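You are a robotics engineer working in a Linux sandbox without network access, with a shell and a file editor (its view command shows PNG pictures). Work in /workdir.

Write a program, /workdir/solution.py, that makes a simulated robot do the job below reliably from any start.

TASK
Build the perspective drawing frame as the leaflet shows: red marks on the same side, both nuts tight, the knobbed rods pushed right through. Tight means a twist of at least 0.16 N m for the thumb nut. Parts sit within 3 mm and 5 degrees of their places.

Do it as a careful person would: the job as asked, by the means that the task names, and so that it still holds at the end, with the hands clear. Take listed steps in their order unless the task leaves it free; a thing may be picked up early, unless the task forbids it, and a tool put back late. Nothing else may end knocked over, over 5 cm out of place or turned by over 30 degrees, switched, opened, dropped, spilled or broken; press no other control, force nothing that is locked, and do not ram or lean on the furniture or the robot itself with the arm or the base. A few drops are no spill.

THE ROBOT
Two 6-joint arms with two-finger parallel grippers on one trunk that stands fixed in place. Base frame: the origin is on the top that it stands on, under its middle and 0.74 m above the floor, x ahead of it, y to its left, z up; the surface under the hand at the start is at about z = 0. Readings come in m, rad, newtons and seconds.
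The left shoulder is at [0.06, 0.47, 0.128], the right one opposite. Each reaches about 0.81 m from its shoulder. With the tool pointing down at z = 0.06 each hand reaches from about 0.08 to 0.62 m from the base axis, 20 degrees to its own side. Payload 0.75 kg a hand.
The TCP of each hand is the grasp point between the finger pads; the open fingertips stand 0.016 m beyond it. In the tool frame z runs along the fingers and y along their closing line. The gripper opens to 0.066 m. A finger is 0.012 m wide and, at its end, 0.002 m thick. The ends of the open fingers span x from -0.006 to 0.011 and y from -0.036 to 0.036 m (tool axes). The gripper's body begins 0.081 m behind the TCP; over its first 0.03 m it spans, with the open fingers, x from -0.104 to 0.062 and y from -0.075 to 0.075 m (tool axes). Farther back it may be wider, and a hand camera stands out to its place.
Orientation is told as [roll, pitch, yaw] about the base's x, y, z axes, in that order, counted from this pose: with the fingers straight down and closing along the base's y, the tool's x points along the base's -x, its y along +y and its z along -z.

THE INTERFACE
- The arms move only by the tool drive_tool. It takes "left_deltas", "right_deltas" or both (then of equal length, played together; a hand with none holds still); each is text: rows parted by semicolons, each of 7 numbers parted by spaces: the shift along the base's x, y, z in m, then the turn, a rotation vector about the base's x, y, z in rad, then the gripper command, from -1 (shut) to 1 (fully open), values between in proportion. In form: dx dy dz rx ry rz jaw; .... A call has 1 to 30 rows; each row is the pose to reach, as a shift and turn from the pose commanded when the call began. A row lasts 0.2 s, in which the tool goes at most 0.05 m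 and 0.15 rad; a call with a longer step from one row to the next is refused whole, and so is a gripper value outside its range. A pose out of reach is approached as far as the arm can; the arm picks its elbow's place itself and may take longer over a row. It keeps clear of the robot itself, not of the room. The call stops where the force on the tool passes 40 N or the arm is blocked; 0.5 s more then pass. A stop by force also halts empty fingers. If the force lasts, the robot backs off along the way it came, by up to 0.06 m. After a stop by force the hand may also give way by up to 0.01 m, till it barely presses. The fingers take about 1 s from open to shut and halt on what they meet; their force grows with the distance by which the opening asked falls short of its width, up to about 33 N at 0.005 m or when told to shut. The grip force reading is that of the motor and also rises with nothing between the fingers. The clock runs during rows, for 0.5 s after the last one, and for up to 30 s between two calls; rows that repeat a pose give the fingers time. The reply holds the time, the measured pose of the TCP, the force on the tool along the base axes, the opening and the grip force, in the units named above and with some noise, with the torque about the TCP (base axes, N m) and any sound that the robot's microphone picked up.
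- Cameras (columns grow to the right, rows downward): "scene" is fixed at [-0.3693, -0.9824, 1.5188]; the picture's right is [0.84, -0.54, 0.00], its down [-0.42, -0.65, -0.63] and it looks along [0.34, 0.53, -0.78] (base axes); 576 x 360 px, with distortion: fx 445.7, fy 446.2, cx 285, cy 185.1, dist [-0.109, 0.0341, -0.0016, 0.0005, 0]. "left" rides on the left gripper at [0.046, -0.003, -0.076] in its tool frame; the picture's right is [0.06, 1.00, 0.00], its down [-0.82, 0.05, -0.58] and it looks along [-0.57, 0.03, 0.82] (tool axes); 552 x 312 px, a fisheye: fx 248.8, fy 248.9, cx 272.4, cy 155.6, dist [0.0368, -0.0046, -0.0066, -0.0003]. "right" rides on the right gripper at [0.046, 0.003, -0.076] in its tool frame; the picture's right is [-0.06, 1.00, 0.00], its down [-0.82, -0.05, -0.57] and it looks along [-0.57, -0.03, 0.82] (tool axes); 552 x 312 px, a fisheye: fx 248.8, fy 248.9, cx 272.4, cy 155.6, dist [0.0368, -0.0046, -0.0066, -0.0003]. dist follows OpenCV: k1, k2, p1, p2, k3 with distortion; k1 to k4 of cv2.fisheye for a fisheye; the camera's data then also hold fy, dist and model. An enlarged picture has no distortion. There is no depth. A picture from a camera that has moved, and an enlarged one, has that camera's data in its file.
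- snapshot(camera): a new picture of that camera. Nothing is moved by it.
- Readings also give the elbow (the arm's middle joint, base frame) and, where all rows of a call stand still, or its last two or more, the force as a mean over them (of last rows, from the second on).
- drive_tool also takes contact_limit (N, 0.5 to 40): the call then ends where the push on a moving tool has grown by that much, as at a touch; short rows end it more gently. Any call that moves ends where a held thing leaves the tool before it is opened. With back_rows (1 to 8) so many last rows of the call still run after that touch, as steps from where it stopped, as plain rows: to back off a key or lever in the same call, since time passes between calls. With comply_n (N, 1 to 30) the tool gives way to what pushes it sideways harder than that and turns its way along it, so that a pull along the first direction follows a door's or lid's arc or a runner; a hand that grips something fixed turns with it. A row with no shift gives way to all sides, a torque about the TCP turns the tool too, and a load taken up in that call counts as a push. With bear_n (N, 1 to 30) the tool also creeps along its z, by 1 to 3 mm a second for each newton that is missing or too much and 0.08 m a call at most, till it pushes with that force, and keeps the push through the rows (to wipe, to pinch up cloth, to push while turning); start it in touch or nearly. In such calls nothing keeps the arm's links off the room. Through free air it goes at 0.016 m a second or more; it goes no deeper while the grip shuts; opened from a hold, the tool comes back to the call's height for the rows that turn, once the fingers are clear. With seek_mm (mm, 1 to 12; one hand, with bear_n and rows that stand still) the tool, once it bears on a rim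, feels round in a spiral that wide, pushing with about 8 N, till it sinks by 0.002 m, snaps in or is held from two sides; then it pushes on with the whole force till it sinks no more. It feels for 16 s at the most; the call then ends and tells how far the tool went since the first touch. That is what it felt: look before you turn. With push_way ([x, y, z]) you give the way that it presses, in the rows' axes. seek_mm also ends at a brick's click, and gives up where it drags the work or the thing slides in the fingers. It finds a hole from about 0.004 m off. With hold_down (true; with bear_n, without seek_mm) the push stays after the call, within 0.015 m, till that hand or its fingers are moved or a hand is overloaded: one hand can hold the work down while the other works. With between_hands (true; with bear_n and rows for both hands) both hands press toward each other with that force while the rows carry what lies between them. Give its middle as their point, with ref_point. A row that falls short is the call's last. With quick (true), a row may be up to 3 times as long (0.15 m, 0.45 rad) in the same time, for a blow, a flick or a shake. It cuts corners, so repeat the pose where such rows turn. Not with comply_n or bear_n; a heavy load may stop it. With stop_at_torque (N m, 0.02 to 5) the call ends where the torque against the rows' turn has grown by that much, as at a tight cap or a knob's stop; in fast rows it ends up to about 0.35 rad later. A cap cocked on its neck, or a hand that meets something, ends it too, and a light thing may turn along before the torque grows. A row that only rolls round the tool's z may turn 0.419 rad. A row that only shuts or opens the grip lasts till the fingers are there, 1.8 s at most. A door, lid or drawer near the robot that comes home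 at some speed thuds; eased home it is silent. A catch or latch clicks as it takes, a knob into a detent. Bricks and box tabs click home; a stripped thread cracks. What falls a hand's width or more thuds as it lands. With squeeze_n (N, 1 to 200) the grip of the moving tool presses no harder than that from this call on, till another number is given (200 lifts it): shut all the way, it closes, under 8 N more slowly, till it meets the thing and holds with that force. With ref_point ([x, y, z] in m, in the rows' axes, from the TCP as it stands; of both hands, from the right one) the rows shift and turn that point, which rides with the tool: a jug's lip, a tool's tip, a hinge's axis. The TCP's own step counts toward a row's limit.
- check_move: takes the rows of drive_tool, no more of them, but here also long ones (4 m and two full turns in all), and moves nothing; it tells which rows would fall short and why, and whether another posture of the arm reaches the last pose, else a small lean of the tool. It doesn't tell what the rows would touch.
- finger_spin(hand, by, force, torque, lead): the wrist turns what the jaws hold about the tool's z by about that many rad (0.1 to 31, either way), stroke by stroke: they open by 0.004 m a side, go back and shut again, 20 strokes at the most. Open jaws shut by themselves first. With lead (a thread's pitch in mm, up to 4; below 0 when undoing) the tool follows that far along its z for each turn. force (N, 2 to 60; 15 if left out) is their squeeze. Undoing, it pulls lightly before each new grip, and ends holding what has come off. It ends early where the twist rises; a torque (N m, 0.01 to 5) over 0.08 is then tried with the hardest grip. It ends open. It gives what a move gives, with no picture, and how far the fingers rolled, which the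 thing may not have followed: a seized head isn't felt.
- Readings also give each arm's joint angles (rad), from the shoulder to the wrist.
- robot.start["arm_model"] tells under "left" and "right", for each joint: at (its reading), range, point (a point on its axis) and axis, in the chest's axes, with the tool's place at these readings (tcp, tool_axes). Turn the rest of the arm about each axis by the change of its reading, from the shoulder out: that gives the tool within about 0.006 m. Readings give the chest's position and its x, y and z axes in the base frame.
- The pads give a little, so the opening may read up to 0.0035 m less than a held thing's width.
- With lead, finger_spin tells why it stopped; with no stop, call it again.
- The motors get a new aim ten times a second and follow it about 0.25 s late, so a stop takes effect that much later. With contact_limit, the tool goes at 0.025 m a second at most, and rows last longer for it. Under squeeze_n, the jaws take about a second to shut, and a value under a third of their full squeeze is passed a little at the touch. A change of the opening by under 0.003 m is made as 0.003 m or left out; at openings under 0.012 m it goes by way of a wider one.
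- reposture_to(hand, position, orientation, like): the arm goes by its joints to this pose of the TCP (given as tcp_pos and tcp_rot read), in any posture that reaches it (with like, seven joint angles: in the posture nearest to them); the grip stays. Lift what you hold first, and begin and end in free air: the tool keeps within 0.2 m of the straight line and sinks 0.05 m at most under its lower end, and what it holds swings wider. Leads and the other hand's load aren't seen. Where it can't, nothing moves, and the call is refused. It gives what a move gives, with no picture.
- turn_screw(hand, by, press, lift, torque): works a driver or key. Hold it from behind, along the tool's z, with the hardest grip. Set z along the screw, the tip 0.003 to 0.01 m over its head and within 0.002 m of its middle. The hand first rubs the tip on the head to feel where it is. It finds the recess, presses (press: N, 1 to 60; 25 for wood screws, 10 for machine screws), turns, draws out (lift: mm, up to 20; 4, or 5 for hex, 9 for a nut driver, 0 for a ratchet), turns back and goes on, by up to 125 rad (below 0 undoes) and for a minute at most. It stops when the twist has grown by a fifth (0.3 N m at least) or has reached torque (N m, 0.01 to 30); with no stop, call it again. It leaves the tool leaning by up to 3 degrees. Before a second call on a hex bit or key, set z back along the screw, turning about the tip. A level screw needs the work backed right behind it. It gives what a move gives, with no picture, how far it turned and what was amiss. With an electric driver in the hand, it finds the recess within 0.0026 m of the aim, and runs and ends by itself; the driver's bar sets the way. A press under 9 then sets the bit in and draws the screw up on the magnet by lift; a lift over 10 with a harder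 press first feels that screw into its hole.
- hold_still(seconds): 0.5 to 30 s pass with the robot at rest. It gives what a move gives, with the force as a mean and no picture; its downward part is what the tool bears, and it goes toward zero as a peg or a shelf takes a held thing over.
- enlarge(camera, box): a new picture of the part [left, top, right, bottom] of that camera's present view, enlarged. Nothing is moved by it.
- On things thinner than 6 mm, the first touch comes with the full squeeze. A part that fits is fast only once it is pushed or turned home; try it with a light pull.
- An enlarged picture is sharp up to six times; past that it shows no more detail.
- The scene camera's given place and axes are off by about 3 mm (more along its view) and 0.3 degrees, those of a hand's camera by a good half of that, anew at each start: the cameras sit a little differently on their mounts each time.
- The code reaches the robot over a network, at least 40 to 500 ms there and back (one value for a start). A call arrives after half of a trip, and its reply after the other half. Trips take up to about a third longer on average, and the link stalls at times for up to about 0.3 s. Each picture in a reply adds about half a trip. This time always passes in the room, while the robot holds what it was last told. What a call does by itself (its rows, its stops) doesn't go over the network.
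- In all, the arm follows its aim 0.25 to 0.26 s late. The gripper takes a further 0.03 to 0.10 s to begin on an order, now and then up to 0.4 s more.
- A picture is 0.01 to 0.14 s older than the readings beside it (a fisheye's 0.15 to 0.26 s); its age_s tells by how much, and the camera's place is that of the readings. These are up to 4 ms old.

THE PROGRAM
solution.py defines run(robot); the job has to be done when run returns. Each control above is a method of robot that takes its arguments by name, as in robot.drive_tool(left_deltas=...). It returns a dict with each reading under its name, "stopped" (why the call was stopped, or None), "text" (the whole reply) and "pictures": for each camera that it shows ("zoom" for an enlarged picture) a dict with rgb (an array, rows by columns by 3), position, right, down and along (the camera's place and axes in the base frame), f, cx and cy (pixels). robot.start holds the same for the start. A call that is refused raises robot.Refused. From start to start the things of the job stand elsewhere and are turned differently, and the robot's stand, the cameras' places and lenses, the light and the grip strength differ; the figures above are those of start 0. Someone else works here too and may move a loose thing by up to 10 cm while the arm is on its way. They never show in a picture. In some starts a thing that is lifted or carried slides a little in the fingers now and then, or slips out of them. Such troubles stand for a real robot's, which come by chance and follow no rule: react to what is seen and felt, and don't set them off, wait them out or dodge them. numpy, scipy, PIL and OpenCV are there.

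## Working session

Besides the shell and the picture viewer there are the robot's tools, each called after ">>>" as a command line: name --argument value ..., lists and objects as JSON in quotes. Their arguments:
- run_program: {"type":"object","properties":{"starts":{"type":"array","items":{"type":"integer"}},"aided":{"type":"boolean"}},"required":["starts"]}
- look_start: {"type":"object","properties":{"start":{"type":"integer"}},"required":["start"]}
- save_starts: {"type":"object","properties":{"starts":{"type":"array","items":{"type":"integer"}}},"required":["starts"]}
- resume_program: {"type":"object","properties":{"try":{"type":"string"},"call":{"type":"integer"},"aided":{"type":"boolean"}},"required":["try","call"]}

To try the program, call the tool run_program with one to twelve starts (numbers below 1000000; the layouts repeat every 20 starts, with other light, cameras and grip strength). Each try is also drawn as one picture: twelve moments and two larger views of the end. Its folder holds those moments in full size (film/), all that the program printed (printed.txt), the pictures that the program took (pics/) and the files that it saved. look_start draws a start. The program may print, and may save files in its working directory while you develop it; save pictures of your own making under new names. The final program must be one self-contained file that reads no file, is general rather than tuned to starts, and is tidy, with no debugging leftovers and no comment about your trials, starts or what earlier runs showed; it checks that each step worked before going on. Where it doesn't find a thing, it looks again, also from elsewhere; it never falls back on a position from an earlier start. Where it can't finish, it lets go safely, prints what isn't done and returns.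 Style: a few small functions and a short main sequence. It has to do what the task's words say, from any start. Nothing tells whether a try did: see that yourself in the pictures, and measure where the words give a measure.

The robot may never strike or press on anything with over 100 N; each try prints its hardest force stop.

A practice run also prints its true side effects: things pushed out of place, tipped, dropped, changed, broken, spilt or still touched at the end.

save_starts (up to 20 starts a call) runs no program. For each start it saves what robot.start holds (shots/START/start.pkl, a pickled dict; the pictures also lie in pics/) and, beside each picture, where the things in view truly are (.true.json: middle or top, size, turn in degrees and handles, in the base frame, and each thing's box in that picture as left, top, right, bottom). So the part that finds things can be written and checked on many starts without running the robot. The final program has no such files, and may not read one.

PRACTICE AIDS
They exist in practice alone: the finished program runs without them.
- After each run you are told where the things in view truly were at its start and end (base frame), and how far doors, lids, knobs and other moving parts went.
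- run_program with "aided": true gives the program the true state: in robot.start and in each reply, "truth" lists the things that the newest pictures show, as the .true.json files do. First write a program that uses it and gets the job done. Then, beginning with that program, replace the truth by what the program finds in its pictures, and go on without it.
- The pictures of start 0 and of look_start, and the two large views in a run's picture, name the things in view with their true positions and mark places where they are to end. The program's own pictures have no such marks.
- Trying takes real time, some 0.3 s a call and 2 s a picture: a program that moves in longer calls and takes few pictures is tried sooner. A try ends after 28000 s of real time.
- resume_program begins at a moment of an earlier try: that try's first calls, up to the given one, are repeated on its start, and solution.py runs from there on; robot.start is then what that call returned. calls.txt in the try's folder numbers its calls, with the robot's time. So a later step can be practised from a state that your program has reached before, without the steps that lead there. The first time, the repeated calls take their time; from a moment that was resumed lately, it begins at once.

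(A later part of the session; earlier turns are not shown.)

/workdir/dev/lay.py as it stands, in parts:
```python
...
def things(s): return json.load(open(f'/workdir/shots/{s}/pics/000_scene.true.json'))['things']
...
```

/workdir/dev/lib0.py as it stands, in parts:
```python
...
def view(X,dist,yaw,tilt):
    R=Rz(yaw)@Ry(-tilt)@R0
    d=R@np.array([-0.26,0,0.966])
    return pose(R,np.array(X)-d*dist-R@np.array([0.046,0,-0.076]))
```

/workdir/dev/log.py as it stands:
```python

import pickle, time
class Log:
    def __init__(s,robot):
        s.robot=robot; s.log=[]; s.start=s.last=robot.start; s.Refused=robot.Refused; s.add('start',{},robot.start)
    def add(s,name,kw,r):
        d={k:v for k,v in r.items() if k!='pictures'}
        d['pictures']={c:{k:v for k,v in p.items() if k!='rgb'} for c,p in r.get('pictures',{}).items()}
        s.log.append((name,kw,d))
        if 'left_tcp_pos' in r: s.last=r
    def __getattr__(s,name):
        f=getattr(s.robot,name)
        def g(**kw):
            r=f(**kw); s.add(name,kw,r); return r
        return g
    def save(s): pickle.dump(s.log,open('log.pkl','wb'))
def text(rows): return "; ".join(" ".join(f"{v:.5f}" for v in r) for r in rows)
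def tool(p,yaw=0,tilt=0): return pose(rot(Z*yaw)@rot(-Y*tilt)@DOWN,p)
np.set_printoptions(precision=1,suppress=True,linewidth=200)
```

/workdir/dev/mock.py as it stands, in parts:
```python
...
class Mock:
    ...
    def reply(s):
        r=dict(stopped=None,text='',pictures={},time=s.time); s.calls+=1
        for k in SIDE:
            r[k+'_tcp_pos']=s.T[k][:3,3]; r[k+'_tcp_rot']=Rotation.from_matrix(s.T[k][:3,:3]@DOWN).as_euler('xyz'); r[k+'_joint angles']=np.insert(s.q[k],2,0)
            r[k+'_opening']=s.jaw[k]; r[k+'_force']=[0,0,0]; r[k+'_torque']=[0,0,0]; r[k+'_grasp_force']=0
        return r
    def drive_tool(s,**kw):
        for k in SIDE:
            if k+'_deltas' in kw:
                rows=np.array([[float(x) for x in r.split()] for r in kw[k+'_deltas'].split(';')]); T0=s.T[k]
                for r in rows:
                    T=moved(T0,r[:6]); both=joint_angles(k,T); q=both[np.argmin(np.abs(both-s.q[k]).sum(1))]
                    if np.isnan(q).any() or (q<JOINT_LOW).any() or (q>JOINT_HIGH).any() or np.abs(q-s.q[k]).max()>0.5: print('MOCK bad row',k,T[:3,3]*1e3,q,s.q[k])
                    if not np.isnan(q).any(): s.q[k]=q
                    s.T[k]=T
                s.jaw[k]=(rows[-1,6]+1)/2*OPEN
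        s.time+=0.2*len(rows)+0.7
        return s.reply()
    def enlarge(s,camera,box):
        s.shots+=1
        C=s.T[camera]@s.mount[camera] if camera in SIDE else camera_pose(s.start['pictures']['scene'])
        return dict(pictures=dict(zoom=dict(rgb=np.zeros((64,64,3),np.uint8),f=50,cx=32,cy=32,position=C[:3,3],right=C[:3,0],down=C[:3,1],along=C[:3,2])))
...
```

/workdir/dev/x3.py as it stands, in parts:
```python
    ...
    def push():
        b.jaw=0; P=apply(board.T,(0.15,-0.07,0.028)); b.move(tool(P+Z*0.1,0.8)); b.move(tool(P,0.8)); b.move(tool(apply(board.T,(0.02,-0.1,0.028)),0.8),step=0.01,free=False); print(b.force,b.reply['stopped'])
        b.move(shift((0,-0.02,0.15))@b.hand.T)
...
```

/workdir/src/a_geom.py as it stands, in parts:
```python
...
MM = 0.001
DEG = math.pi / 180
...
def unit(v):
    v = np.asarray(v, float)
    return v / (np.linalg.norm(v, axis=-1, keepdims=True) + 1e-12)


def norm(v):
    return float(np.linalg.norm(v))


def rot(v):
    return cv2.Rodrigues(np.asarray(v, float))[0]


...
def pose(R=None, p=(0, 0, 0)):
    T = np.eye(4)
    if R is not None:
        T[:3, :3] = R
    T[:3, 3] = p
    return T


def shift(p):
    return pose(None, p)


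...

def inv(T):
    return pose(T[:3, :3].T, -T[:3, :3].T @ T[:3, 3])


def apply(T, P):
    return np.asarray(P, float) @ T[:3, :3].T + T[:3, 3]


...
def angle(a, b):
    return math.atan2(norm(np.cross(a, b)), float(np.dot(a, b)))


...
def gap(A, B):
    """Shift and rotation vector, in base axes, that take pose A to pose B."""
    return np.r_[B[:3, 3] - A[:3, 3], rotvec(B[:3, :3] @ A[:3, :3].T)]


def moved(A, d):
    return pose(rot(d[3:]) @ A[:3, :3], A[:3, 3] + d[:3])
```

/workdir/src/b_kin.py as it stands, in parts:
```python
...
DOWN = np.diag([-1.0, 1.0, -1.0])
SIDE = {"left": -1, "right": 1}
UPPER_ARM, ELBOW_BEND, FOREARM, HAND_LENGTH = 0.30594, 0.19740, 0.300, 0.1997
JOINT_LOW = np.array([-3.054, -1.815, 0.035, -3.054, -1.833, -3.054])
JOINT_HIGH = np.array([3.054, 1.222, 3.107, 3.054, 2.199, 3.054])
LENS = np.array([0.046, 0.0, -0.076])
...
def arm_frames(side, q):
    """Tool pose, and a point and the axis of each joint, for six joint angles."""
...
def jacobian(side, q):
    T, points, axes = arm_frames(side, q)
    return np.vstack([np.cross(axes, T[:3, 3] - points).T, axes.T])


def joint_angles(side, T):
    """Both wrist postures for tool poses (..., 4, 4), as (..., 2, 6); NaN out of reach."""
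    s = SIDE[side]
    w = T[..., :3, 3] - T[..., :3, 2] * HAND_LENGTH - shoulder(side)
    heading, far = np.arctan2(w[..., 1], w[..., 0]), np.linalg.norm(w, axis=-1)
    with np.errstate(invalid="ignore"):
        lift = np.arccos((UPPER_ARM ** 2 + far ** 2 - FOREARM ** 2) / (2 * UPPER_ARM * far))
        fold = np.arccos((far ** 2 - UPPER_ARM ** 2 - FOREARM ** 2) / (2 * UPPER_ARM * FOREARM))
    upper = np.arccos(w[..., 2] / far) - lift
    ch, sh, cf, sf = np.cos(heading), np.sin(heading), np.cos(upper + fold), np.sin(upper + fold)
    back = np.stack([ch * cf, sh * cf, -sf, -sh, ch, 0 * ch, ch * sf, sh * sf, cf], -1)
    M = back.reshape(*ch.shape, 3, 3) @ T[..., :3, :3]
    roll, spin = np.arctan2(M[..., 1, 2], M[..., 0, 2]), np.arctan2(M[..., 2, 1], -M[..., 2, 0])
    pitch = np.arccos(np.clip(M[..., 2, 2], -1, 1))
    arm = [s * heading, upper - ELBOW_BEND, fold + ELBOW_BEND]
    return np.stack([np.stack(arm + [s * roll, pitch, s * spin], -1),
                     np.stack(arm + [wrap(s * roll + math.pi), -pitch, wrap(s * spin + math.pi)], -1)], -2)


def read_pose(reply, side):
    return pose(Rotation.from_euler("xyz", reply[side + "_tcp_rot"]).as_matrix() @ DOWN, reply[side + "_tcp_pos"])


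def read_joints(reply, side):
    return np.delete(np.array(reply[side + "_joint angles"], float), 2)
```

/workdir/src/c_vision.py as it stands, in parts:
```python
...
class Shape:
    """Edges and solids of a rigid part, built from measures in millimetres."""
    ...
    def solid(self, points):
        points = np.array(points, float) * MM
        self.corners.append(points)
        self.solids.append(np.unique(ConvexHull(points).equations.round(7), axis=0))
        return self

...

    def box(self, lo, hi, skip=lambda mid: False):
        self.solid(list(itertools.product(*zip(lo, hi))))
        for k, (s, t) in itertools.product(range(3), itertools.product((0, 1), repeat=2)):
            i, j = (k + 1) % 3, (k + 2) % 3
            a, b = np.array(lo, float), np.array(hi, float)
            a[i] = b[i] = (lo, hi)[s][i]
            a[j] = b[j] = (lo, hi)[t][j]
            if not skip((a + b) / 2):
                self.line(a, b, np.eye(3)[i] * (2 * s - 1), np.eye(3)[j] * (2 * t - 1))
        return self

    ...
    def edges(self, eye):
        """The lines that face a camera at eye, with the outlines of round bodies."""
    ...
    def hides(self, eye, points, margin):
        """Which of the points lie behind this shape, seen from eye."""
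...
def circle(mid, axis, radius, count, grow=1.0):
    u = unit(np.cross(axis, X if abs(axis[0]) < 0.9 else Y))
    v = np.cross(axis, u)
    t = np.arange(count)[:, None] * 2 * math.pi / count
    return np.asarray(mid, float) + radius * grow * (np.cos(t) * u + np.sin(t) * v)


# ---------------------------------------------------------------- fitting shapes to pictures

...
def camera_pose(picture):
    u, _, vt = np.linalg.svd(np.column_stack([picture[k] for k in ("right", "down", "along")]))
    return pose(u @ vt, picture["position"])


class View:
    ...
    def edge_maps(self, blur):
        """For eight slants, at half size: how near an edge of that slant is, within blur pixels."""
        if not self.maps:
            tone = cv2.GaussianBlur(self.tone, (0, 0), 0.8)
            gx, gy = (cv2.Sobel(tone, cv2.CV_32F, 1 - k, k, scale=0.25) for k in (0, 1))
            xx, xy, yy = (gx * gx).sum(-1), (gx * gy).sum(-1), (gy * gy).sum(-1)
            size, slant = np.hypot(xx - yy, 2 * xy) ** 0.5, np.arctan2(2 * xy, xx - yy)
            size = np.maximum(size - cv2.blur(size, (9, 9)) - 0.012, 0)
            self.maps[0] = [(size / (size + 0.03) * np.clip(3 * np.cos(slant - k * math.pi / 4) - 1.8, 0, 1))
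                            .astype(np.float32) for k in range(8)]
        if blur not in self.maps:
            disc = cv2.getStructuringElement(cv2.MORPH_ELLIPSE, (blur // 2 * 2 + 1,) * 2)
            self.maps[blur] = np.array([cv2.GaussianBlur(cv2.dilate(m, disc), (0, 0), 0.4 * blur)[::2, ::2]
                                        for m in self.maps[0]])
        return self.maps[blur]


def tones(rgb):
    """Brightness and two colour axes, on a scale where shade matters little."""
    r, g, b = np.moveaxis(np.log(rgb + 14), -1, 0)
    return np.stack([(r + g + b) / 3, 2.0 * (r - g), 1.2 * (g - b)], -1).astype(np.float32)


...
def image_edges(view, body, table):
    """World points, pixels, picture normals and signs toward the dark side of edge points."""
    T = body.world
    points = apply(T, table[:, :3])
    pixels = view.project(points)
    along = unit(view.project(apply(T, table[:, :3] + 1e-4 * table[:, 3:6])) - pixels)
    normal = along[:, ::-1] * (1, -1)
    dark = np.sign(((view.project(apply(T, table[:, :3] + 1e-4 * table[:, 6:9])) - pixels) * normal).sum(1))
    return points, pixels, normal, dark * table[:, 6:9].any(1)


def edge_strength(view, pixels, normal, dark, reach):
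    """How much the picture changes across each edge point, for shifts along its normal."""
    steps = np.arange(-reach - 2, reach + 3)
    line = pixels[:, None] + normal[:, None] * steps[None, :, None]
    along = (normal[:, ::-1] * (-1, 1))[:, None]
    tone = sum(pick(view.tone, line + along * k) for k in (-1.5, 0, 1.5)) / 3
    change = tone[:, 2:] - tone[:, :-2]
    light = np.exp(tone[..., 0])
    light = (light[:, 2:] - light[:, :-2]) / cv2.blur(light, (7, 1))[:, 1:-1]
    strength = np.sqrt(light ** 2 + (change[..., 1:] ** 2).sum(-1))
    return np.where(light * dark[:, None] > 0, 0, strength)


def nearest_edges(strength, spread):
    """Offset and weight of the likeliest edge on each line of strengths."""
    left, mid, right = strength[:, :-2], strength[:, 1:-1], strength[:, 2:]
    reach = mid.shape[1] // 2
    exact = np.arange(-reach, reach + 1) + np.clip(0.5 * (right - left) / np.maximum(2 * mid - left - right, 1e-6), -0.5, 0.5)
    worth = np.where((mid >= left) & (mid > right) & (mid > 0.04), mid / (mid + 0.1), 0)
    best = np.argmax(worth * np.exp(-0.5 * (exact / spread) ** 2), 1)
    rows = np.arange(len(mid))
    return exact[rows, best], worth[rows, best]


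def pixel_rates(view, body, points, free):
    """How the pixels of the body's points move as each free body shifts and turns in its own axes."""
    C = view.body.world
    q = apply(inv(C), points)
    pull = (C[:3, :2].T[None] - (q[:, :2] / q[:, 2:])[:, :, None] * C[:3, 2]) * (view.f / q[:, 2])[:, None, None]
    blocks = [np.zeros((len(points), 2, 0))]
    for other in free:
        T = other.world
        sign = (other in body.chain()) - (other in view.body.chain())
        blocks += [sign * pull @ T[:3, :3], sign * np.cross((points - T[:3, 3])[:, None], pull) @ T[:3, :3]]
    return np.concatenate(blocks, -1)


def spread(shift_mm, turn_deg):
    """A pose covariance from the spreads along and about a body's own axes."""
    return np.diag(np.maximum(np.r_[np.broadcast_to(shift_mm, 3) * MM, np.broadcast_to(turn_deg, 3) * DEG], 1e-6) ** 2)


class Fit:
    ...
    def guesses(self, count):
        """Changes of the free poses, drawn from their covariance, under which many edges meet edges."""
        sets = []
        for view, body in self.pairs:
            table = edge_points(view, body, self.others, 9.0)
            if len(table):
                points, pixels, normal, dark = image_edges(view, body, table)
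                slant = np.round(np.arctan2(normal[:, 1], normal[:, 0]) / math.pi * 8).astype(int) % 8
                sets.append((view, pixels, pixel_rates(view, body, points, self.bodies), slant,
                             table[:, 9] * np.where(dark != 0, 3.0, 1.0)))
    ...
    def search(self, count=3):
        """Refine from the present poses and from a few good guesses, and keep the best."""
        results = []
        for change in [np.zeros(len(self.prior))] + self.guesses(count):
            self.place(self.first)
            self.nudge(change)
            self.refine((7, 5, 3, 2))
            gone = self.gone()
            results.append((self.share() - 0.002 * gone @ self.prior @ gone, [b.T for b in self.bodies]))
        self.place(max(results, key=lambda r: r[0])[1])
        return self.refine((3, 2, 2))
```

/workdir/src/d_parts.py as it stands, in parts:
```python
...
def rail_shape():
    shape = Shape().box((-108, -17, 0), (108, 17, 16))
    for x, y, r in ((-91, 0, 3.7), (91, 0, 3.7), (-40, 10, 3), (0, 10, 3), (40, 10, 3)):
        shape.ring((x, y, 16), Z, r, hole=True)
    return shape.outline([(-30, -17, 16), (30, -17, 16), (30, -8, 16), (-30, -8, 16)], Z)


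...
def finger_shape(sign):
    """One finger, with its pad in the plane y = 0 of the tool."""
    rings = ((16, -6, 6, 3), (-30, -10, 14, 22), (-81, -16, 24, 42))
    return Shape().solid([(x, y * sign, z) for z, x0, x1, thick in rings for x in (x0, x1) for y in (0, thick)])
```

```bash
cd /workdir
python3 - <<'EOF'
import re
p='/workdir/src/c_vision.py'; s=open(p).read()
head=s[:s.index('# ---------------------------------------------------------------- fitting shapes')]
open('/workdir/src/c_shape.py','w').write(head.rstrip()+'\n')
EOF
git init -q 2>/dev/null; mkdir -p old && cp -r src old/src1 && rm src/c_vision.py && cat > src/e_vision.py <<'EOF'


# ---------------------------------------------------------------- pictures

def camera_pose(picture):
    u, _, vt = np.linalg.svd(np.column_stack([picture[k] for k in ("right", "down", "along")]))
    return pose(u @ vt, picture["position"])


class View:
    """An enlarged picture (free of distortion), its camera, and the arm's joint readings at the time."""

    def __init__(self, picture, camera, joints):
        self.camera, self.joints = camera, joints
        self.f, self.mid = picture["f"], np.array([picture["cx"], picture["cy"]])
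        self.rgb = np.asarray(picture["rgb"], np.float32)
        self.size = np.array(self.rgb.shape[1::-1])
        self.tone = tones(cv2.GaussianBlur(self.rgb, (0, 0), 0.8))
        self.maps = {}

    @property
    def eye(self):
        return self.camera.world[:3, 3]

    def project(self, points):
        q = apply(inv(self.camera.world), points)
        return q[..., :2] / np.maximum(q[..., 2:], 1e-4) * self.f + self.mid

    def inside(self, pixels, margin=2):
        return ((pixels > margin) & (pixels < self.size - 1 - margin)).all(-1)

    def edge_maps(self, blur):
        """For eight slants, at half size: how near an edge of that slant is, within blur pixels."""
        if not self.maps:
            tone = cv2.GaussianBlur(self.tone, (0, 0), 0.8)
            gx, gy = (cv2.Sobel(tone, cv2.CV_32F, 1 - k, k, scale=0.25) for k in (0, 1))
            xx, xy, yy = (gx * gx).sum(-1), (gx * gy).sum(-1), (gy * gy).sum(-1)
            size, slant = np.hypot(xx - yy, 2 * xy) ** 0.5, np.arctan2(2 * xy, xx - yy)
            size = np.maximum(size - cv2.blur(size, (9, 9)) - 0.012, 0)
            self.maps[0] = [(size / (size + 0.03) * np.clip(3 * np.cos(slant - k * math.pi / 4) - 1.8, 0, 1))
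                            .astype(np.float32) for k in range(8)]
        if blur not in self.maps:
            disc = cv2.getStructuringElement(cv2.MORPH_ELLIPSE, (blur // 2 * 2 + 1,) * 2)
            self.maps[blur] = np.array([cv2.GaussianBlur(cv2.dilate(m, disc), (0, 0), 0.4 * blur)[::2, ::2]
                                        for m in self.maps[0]])
        return self.maps[blur]


def tones(rgb):
    """Brightness and two colour axes, on a scale where shade matters little."""
    r, g, b = np.moveaxis(np.log(rgb + 14), -1, 0)
    return np.stack([(r + g + b) / 3, 2.0 * (r - g), 1.2 * (g - b)], -1).astype(np.float32)


def sample(image, pixels):
    shape = pixels.shape[:-1]
    maps = pixels.reshape(shape[0], -1, 2).astype(np.float32)
    return cv2.remap(image, maps, None, cv2.INTER_LINEAR, borderMode=cv2.BORDER_REPLICATE).reshape(*shape, -1)


def along_lines(lines, count):
    """Points spread along lines, each with its tangent and dark side; and the line of each."""
    index = np.repeat(np.arange(len(lines)), count)
    part = (np.arange(len(index)) - np.repeat(np.cumsum(count) - count, count) + 0.5) / count[index]
    a, b = lines[index, :3], lines[index, 3:6]
    return np.column_stack([a + (b - a) * part[:, None], unit(b - a), lines[index, 12:]]), index


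def edge_points(view, body, others, spacing=5.0):
    """Points on the body's visible edges: place, tangent and dark side in its own axes, and weight."""
    T = body.world
    eye = apply(inv(T), view.eye)
    lines = body.shape.edges(eye)
    span = np.linalg.norm(view.project(apply(T, lines[:, :3])) - view.project(apply(T, lines[:, 3:6])), axis=1)
    count = np.clip(np.round(span / spacing), 1, 60).astype(int)
    table, index = along_lines(lines, count)
    table = np.column_stack([table, np.minimum(span / count / spacing, 1)[index]])
    table = table[view.inside(view.project(apply(T, table[:, :3])))]
    table = table[~body.shape.hides(eye, table[:, :3], -0.15 * MM)]
    for other in others:
        if other is not body and len(table):
            back = inv(other.world)
            near = table[:, :3] + unit(eye - table[:, :3]) * 2 * MM
            table = table[~other.shape.hides(apply(back, view.eye), apply(back @ T, near), 0.3 * MM)]
    return table


def image_edges(view, body, table):
    """World points, pixels, picture normals and signs toward the dark side of edge points."""
    T = body.world
    points = apply(T, table[:, :3])
    pixels = view.project(points)
    along = unit(view.project(apply(T, table[:, :3] + 1e-4 * table[:, 3:6])) - pixels)
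    normal = along[:, ::-1] * (1, -1)
    dark = np.sign(((view.project(apply(T, table[:, :3] + 1e-4 * table[:, 6:9])) - pixels) * normal).sum(1))
    return points, pixels, normal, dark * table[:, 6:9].any(1)


def edge_strength(view, pixels, normal, dark, reach):
    """How much the picture changes across each edge point, for shifts along its normal."""
    steps = np.arange(-reach - 2, reach + 3)
    line = pixels[:, None] + normal[:, None] * steps[None, :, None]
    along = (normal[:, ::-1] * (-1, 1))[:, None]
    tone = sum(sample(view.tone, line + along * k) for k in (-1.5, 0, 1.5)) / 3
    change = tone[:, 2:] - tone[:, :-2]
    light = np.exp(tone[..., 0])
    light = (light[:, 2:] - light[:, :-2]) / cv2.blur(light, (7, 1))[:, 1:-1]
    strength = np.sqrt(light ** 2 + (change[..., 1:] ** 2).sum(-1))
    return np.where(light * dark[:, None] > 0, 0, strength)


def nearest_edges(strength, spread):
    """Offset and weight of the likeliest edge on each line of strengths."""
    left, mid, right = strength[:, :-2], strength[:, 1:-1], strength[:, 2:]
    reach = mid.shape[1] // 2
    exact = np.arange(-reach, reach + 1) + np.clip(0.5 * (right - left) / np.maximum(2 * mid - left - right, 1e-6), -0.5, 0.5)
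    worth = np.where((mid >= left) & (mid > right) & (mid > 0.04), mid / (mid + 0.1), 0)
    best = np.argmax(worth * np.exp(-0.5 * (exact / spread) ** 2), 1)
    rows = np.arange(len(mid))
    return exact[rows, best], worth[rows, best]


def pixel_rates(view, body, points, free):
    """How the pixels of the body's points move as each free body shifts and turns in its own axes."""
    C = view.camera.world
    q = apply(inv(C), points)
    pull = (C[:3, :2].T[None] - (q[:, :2] / q[:, 2:])[:, :, None] * C[:3, 2]) * (view.f / q[:, 2])[:, None, None]
    blocks = []
    for other in free:
        T = other.world
        sign = (other in body.chain()) - (other in view.camera.chain())
        blocks += [sign * pull @ T[:3, :3], sign * np.cross((points - T[:3, 3])[:, None], pull) @ T[:3, :3]]
    return np.concatenate(blocks, -1)


def slants(normal):
    return np.round(np.arctan2(normal[..., 1], normal[..., 0]) / math.pi * 8).astype(int) % 8


def best_apart(draws, scores, scale, count):
    """The best of the draws, no two of them within one step of the scale."""
    order, best = draws[np.argsort(-scores)[:20 * count]], []
    while len(order) and len(best) < count:
        best.append(order[0])
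        order = order[np.linalg.norm((order - order[0]) / scale, axis=1) > 1]
    return np.array(best)


# ---------------------------------------------------------------- fitting a shape to a picture

def spread(shift_mm, turn_deg):
    """A pose covariance from the spreads along and about a body's own axes."""
    return np.diag(np.maximum(np.r_[np.broadcast_to(shift_mm, 3) * MM, np.broadcast_to(turn_deg, 3) * DEG], 1e-5) ** 2)


class Fit:
    """Moves the free bodies, within their joint covariance, till the body's edges meet the picture's."""

    def __init__(self, view, body, free, cov, others):
        self.view, self.body, self.free, self.others = view, body, free, others
        self.first = [b.T for b in free]
        self.cov, self.prior = cov, np.linalg.inv(cov)
        self.seen, self.share = 0.0, 0.0

    def place(self, poses):
        for body, T in zip(self.free, poses):
            body.T = T

    def nudge(self, change):
        self.place([b.T @ twist(d) for b, d in zip(self.free, change.reshape(-1, 6))])

    def gone(self):
        return np.concatenate([gap(np.eye(4), inv(T) @ b.T) for T, b in zip(self.first, self.free)])

    def refine(self, reaches):
        for step, reach in enumerate(reaches):
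            if step % 2 == 0:
                table = edge_points(self.view, self.body, self.others)
            if not len(table):
                self.seen, self.share = 0.0, 0.0
                break
            points, pixels, normal, dark = image_edges(self.view, self.body, table)
            offset, worth = nearest_edges(edge_strength(self.view, pixels, normal, dark, reach), 0.6 * reach)
            weight = table[:, 9] * np.where(dark != 0, 2.0, 1.0)
            self.seen = weight.sum()
            self.share = weight[(worth > 0) & (np.abs(offset) < 1.3)].sum() / max(self.seen, 12)
            J = (pixel_rates(self.view, self.body, points, self.free) * normal[:, :, None]).sum(1)
            gone, change = self.gone(), np.zeros(len(self.prior))
            for scale in (0.6 * reach, 0.35 * reach, 0.25 * reach):
                w = worth * weight / (1 + ((offset - J @ change) / max(scale, 0.6)) ** 2) ** 2 / max(0.5 * reach, 1.5) ** 2
                self.cov = np.linalg.inv(J.T @ (J * w[:, None]) + self.prior)
                change = self.cov @ (J.T @ (w * offset) - self.prior @ gone)
            self.nudge(change)
        return self

    def guesses(self, count):
        """Changes of the free poses, drawn from their covariance, under which many edges meet edges."""
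        table = edge_points(self.view, self.body, self.others, 9.0)
        if len(table) < 4:
            return []
        points, pixels, normal, dark = image_edges(self.view, self.body, table)
        slant, weight = slants(normal), table[:, 9] * np.where(dark != 0, 3.0, 1.0)
        root = np.linalg.cholesky(np.linalg.inv(self.prior))
        effect = pixel_rates(self.view, self.body, points, self.free).reshape(-1, len(root)) @ root
        _, gain, ways = np.linalg.svd(effect / math.sqrt(len(table)), full_matrices=False)
        if gain[0] < 2.0:
            return []
        gain, ways, rng = gain[:6] + 1e-9, ways[:6], np.random.default_rng(0)
        draws = rng.normal(size=(3000, 6)) * 1.3 * np.clip(gain / 4, 0, 1)
        for blur in [b for b in (14, 8, 5) if b < gain[0]] + [3, 2]:
            maps = self.view.edge_maps(blur)
            at = pixels + (draws @ ways @ effect.T).reshape(len(draws), -1, 2)
            at = np.clip(at / 2, 0, np.array(maps.shape[:0:-1]) - 1).astype(int)
            scores = maps[slant, at[..., 1], at[..., 0]] @ weight / weight.sum() - 0.004 * (draws ** 2).sum(1)
            best = best_apart(draws, scores, max(0.8 * blur, 3) / gain, 30)
            draws = np.repeat(best, 50, 0)
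            jitter = rng.normal(size=draws.shape) * np.minimum(0.45 * blur / gain, 0.6) * np.clip(gain / 2, 0, 1)
            draws = draws + jitter * (np.arange(len(draws)) % 50 > 0)[:, None]
        return list(best[:count] @ ways @ root.T)

    def search(self, count=3):
        """Refine from the present poses and from a few good guesses, and keep the best."""
        results = []
        for change in [np.zeros(len(self.prior))] + self.guesses(count):
            self.place(self.first)
            self.nudge(change)
            gone = self.refine((7, 5, 3, 2)).gone()
            results.append((self.share - 0.002 * gone @ self.prior @ gone, [b.T for b in self.free]))
        self.place(max(results, key=lambda r: r[0])[1])
        return self.refine((3, 2, 2))


class Belief:
    """The joint covariance of all that pictures can correct: the bodies' poses and the arms' errors."""

    def __init__(self):
        self.cov, self.slots = np.zeros((0, 0)), {}

    def reset(self, body, cov):
        if body not in self.slots:
            self.slots[body] = slice(len(self.cov), len(self.cov) + len(cov))
            self.cov = block_diag(self.cov, cov)
        slot = self.slots[body]
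        self.cov[slot], self.cov[:, slot] = 0, 0
        self.cov[slot, slot] = cov

    def loosen(self, body, cov):
        self.cov[self.slots[body], self.slots[body]] += cov

    def rates(self, free):
        rates = np.zeros((6 * len(free), len(self.cov)))
        for k, body in enumerate(free):
            rates[6 * k:6 * k + 6, self.slots[body]] = body.rates()
        return rates

    def fit(self, view, body, others, least):
        """Fit the body to the picture, and take the result in if at least this share of its edges is found."""
        free = [b for b in dict.fromkeys(view.camera.chain() + body.chain()) if b in self.slots]
        rates = self.rates(free)
        prior = rates @ self.cov @ rates.T + block_diag(*[b.jitter for b in free])
        fit = Fit(view, body, free, prior, others).search()
        gone, fit.result = fit.gone(), inv(view.camera.world) @ body.world
        fit.place(fit.first)
        if fit.share >= least:
            gain = self.cov @ rates.T @ fit.prior
            self.cov = self.cov - gain @ (prior - fit.cov) @ gain.T
            self.cov = (self.cov + self.cov.T) / 2
            for thing, slot in self.slots.items():
                thing.correct(gain[slot] @ gone)
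        return fit
EOF
cat >> src/c_shape.py <<'EOF'


class Body:
    """Something with a pose, in the world or riding on a parent."""

    jitter = np.zeros((6, 6))

    def __init__(self, name, shape=None, T=None, parent=None):
        self.name, self.shape, self.parent = name, shape, parent
        self.T = np.eye(4) if T is None else T

    @property
    def world(self):
        return self.T if self.parent is None else self.parent.world @ self.T

    def chain(self):
        return [self] + (self.parent.chain() if self.parent else [])

    def attach(self, parent):
        self.T = self.world if parent is None else inv(parent.world) @ self.world
        self.parent = parent

    def rates(self):
        return np.eye(6)

    def correct(self, change):
        self.T = self.T @ twist(change)
EOF
python3 - <<'EOF'
p='/workdir/src/a_geom.py'; s=open(p).read()
s=s.replace('''def inv(T):''','''def twist(d):
    return pose(rot(d[3:]), d[:3])


def inv(T):''')
open(p,'w').write(s)
p='/workdir/src/b_kin.py'; s=open(p).read()
s=s[:s.index('def read_joints')]+'''def read_joints(reply, side):
    """The six joint readings, refined by the reading of the tool's pose."""
    q = np.delete(np.array(reply[side + "_joint angles"], float), 2)
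    trust = np.array([4, 4, 4, 0.4, 0.4, 0.4])
    J = jacobian(side, q) * trust[:, None]
    return q + np.linalg.solve(J.T @ J + np.eye(6), J.T @ (trust * gap(arm_frames(side, q)[0], read_pose(reply, side))))
'''
open(p,'w').write(s)
EOF
rm src/e_arm.py; cat > src/f_arm.py <<'EOF'


# ---------------------------------------------------------------- one arm

OPEN = 0.066
DEAD_BAND = np.array([4.0, 11.0, 5.0, 2.0, 1.5, 4.0]) * 1e-3
STIFFNESS = np.array([82.0, 205.0, 236.0, 54.0, 68.0, 23.0])


class Trouble(Exception):
    """A step did not work out."""


class Hand(Body):
    """The true pose of a hand, from its joint readings and from what these are off by."""

    jitter = spread(0.15, 0.03)

    def __init__(self, side):
        super().__init__(side + " hand", hand_shape())
        self.side, self.error, self.q = side, np.zeros(10), np.zeros(6)

    def error_basis(self, q):
        """Joint errors for each unknown: six offsets, and sag in step with the hand's weight."""
        T, points, axes = arm_frames(self.side, q)
        load = (np.cross(apply(T, -0.1 * Z) - points, -Z) * axes).sum(1) / (1, 0.4, 0.3, 0.1, 0.1, 1)
        return np.hstack([np.eye(6), np.diag(load)[:, 1:5]])

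    def read(self, q):
        self.q, self.true_q = q, q + self.error_basis(q) @ self.error
        self.T = arm_frames(self.side, self.true_q)[0]

    def reading_for(self, true_q):
        return true_q - self.error_basis(true_q) @ self.error

    def rates(self):
        R = self.T[:3, :3]
        return block_diag(R.T, R.T) @ jacobian(self.side, self.true_q) @ self.error_basis(self.q)

    def correct(self, change):
        self.error = self.error + change
        self.read(self.q)


class Arm:
    """Drives one arm, allowing for the friction and softness of its joints."""

    def __init__(self, robot, side, belief):
        self.robot, self.side, self.belief = robot, side, belief
        self.hand, self.aim = Hand(side), read_pose(robot.start, side)
        self.mount = inv(self.aim) @ camera_pose(robot.start["pictures"][side])
        self.camera = Body("camera", T=self.mount, parent=self.hand)
        self.fingers = [Body("finger", finger_shape(s), parent=self.hand) for s in (-1, 1)]
        belief.reset(self.hand, np.diag(np.array([1.5, 1.5, 1.5, 2, 2, 2, 0.8, 0.8, 0.8, 0.8]) * DEG) ** 2)
        belief.reset(self.camera, spread(2, 0.2))
        self.sag, self.sag_doubt, self.band = np.zeros(6), np.full(6, 10.0), DEAD_BAND
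        self.jaw, self.held = OPEN, None
        self.hand.read(read_joints(robot.start, side))
        self.update(robot.start)

    def update(self, reply):
        self.reply, self.opening = reply, reply[self.side + "_opening"]
        self.force = np.array(reply[self.side + "_force"], float)
        q = read_joints(reply, self.side)
        travel = norm(q - self.hand.q)
        self.belief.loosen(self.hand, np.diag([1] * 6 + [0] * 4) * (0.12 * DEG) ** 2 * (travel + 0.01))
        self.sag_doubt = self.sag_doubt + 0.05 + 4 * travel
        self.hand.read(q)
        for finger, s in zip(self.fingers, (-1, 1)):
            finger.T = shift(Y * s * self.opening / 2)

    def joints_for(self, T):
        q = joint_angles(self.side, T)
        if not within_limits(q, 0.02):
            raise Trouble(f"a pose is out of the {self.side} arm's reach")
        return q

    def send(self, poses, **options):
        """Play commanded poses, in as many calls as they need. Returns why it stopped, if it did."""
        rows, last = [], self.aim
        for T in poses:
            d = gap(last, T)
            count = int(max(norm(d[:3]) / 0.045, norm(d[3:]) / 0.14)) + 1
            rows += [moved(last, d * (k + 1) / count) for k in range(count)]
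            last = T
        for first in range(0, len(rows), 30):
            batch = rows[first:first + 30]
            text = "; ".join(" ".join(f"{v:.5f}" for v in (*gap(self.aim, T), self.jaw / OPEN * 2 - 1)) for T in batch)
            self.update(self.robot.drive_tool(**{self.side + "_deltas": text}, **options))
            self.aim = batch[-1]
            if self.reply["stopped"]:
                self.aim = read_pose(self.reply, self.side)
                return self.reply["stopped"]
        return None

    def follow(self, joints, push=None, **options):
        """Go through true joint angles, leading each joint by its dead band and by its share of a push."""
        start = self.hand.q
        lead = np.clip(joint_angles(self.side, self.aim) + self.sag - start, -self.band, self.band)
        last, way, poses = start.copy(), np.zeros(6), []
        for q in map(self.hand.reading_for, joints):
            turning = np.abs(q - last) > 1e-3
            way[turning], last[turning] = np.sign(q - last)[turning], q[turning]
            load = 0 if push is None else jacobian(self.side, q).T @ push / STIFFNESS
            poses.append(arm_frames(self.side, q + np.where(way, way * self.band, 0.5 * lead) + load - self.sag)[0])
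        stopped = self.send(poses + poses[-1:], **options)
        if push is None and not stopped:
            turned = (np.abs(self.hand.q - start) > 3e-3) * np.abs(way)
            miss, gain = np.clip(self.hand.q - q, -0.025, 0.025), turned * self.sag_doubt / (self.sag_doubt + 1)
            self.sag, self.sag_doubt = self.sag + gain * miss, self.sag_doubt * (1 - gain)
            self.band = np.clip(self.band - 0.12 * turned * (1 - gain) * miss * way, 0.4 * DEAD_BAND, 2.5 * DEAD_BAND)
        return stopped

    def line(self, T, step):
        d = gap(self.hand.T, T)
        count = int(max(norm(d[:3]) / step, norm(d[3:]) / (4 * step))) + 1
        shares = [(k + 1) / count for k in range(count - 1)] + [1 - 0.3 / count, 1.0]
        return [self.joints_for(moved(self.hand.T, d * s)) for s in shares]

    def move(self, T, step=0.02, **options):
        return self.follow(self.line(T, step), **options)

    def grip(self, width, **options):
        self.jaw = float(np.clip(width, 0, OPEN))
        self.send([self.aim], **options)

    def picture(self, point, half_angle):
        """An enlarged picture from the hand's camera toward a point."""
        ray = unit(apply(inv(self.camera.world), point))
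        lens = self.robot.start["pictures"][self.side]
        height, width = lens["rgb"].shape[:2]
        u, v = unit(ray[:2]) * angle(ray, Z) * lens["f"] + (lens["cx"], lens["cy"])
        half = half_angle * lens["f"]
        u, v = np.clip(u, half, width - half), np.clip(v, 4, height - 4)
        tall = min(half, v, height - v)
        box = [int(round(k)) for k in (u - half, v - tall, u + half, v + tall)]
        picture = self.robot.enlarge(camera=self.side, box=box)["pictures"]["zoom"]
        q = joint_angles(self.side, camera_pose(picture) @ inv(self.mount))
        if norm(q - self.hand.q) < 0.05:
            self.hand.read(q)
        return View(picture, self.camera, self.hand.q)
EOF
python3 - <<'EOF'
p='/workdir/src/b_kin.py'; s=open(p).read()
s=s.replace('''"""Both wrist postures for tool poses (..., 4, 4), as (..., 2, 6); NaN out of reach."""''','''"""Joint angles (..., 6) for tool poses (..., 4, 4), with the wrist bent downward; NaN out of reach."""''')
a=s.index('    arm = [s * heading'); b=s.index('def read_pose')
s=s[:a]+'''    return np.stack([s * heading, upper - ELBOW_BEND, fold + ELBOW_BEND, s * roll, pitch, s * spin], -1)


def within_limits(q, margin):
    return ((q > JOINT_LOW + margin) & (q < JOINT_HIGH - margin)).all(-1)


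'''+s[b:]
s=s.replace('JOINT_LOW = np.array([-3.054, -1.815, 0.035, -3.054, -1.833, -3.054])','JOINT_LOW = np.array([-1.2, -1.4, 0.4, -2.6, 0.1, -3.054])').replace('JOINT_HIGH = np.array([3.054, 1.222, 3.107, 3.054, 2.199, 3.054])','JOINT_HIGH = np.array([2.2, 1.222, 2.9, 2.6, 2.199, 3.054])')
open(p,'w').write(s)
p='/workdir/src/d_parts.py'; s=open(p).read()
s=s.replace('((-91, 0, 3.7), (91, 0, 3.7), (-40, 10, 3), (0, 10, 3), (40, 10, 3))','((-91, -3, 3.7), (91, -3, 3.7), (-40, 7, 3), (0, 7, 3), (40, 7, 3))').replace('(30, -8, 16), (-30, -8, 16)','(30, -10, 16), (-30, -10, 16)')
s+='''

def hand_shape():
    return Shape().block((-104, -75, -200), (62, 75, -81)).block((30, -22, -81), (64, 22, -62))
'''
open(p,'w').write(s)
p='/workdir/src/c_shape.py'; s=open(p).read()
s=s.replace('''    def box(self, lo, hi, skip=lambda mid: False):
        self.solid(list(itertools.product(*zip(lo, hi))))
''','''    def block(self, lo, hi):
        return self.solid(list(itertools.product(*zip(lo, hi))))

    def box(self, lo, hi, skip=lambda mid: False):
        self.block(lo, hi)
''')
open(p,'w').write(s)
EOF
cat > dev/cover.py <<'EOF'
from lay import *
def tool(p,yaw=0,tilt=0): return pose(rot(Z*yaw)@rot(-Y*tilt)@DOWN,p)
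SURVEY=[(0.20,0.10,30,0),(0.12,0.12,100,0),(0.12,0.28,60,0),(0.22,0.45,0,-15),(0.36,0.40,0,0),(0.33,0.17,10,10)]
if __name__=='__main__':
    st=pickle.load(open('/workdir/shots/0/start.pkl','rb')); g=np.stack(np.meshgrid(np.arange(0.7,-0.05,-0.004),np.arange(0.6,-0.6,-0.004),[0.015],indexing='ij'),-1)[:,:,0]; cnt=np.zeros(g.shape[:2])
    for side,s in SIDE.items():
        mount=inv(read_pose(st,side))@camera_pose(st['pictures'][side])
        for x,y,yaw,tilt in SURVEY:
            T=tool((x,-s*y,0.29),s*yaw*DEG,tilt*DEG); q=joint_angles(side,T); print(q,within_limits(q,0.1))
            v=View(dict(f=360,cx=276,cy=440,rgb=np.zeros((552,552,3))),Body('c',T=T@mount),None); P=g.reshape(-1,3); ok=v.inside(v.project(P),15)
            for k in(-1,1):
                F=inv(T@shift(Y*k*0.033)); ok&=~finger_shape(k).hides(apply(F,v.eye),apply(F,P),0.003)
            cnt+=ok.reshape(cnt.shape)
    im=cv2.applyColorMap((cnt*50).clip(0,255).astype(np.uint8),cv2.COLORMAP_JET); im=cv2.resize(im,None,fx=2,fy=2,interpolation=0)
    for s in range(20):
        for t in things(s): cv2.circle(im,(int((0.6-t['centre'][1])*500),int((0.7-t['centre'][0])*500)),1,(255,255,255),-1)
    cv2.imwrite('/workdir/v/a.png',im)
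EOF
python3 dev/cover.py | head -6
```

```text
[ 1.21  0.15  1.17 -0.    1.82  0.69] True
[ 1.4   0.01  1.36 -0.    1.78 -0.34] True
[ 1.26 -0.5   1.84 -0.    1.81  0.22] True
[ 0.09 -0.47  1.84  0.03  2.03  0.1 ] True
[ 0.23 -0.15  1.54 -0.    1.76  0.23] True
[ 0.89  0.08  1.27 -0.12  1.65  0.7 ] True
```

View /workdir/v/a.png

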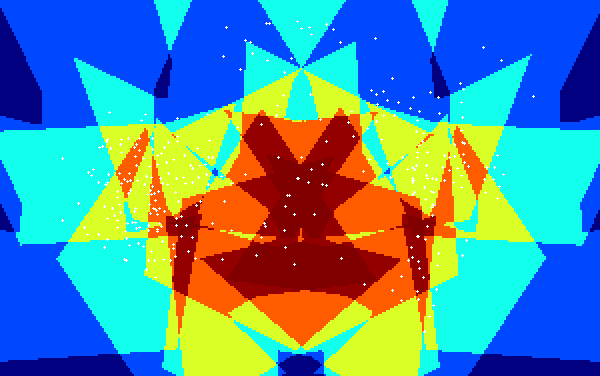

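```bash
cd /workdir && df -h . | tail -1 && cat > dev/mk.sh <<'EOF'
#!/bin/bash
cd /workdir; cat src/[a-y]_*.py dev/log.py "$@" > solution.py; python3 -m py_compile solution.py
EOF
cat > dev/x5.py <<'EOF'
def run(robot):
    L=Log(robot)
    try:
        B=Belief(); arms=[Arm(L,k,B) for k in SIDE]
        for a in arms: a.move(tool((0.2,-0.36*SIDE[a.side],0.29),0.6*SIDE[a.side]),0.035)
        for a in arms:
            s=SIDE[a.side]
            for x,y,yaw,tilt in [(0.12,0.25,70,0),(0.20,0.10,30,0),(0.38,0.2,10,10),(0.42,0.40,0,5),(0.22,0.45,0,-5)]:
                a.move(tool((x,-s*y,0.29),s*yaw*DEG,tilt*DEG),0.035); a.picture(apply(a.hand.T,(0,0,0.3)),0.6)
            a.grip(0.02); a.picture(a.hand.T[:3,3],0.3); a.jaw=OPEN
    finally: L.save()
EOF
dev/mk.sh dev/x5.py && sed -i 's/both=joint_angles(k,T); q=both\[np.argmin(np.abs(both-s.q\[k\]).sum(1))\]/q=joint_angles(k,T)/' dev/mock.py && python3 dev/mock.py 0
```

```text
/dev/vda        252G  1.5G   80G   2% /
29.800000000000004 14 12
```

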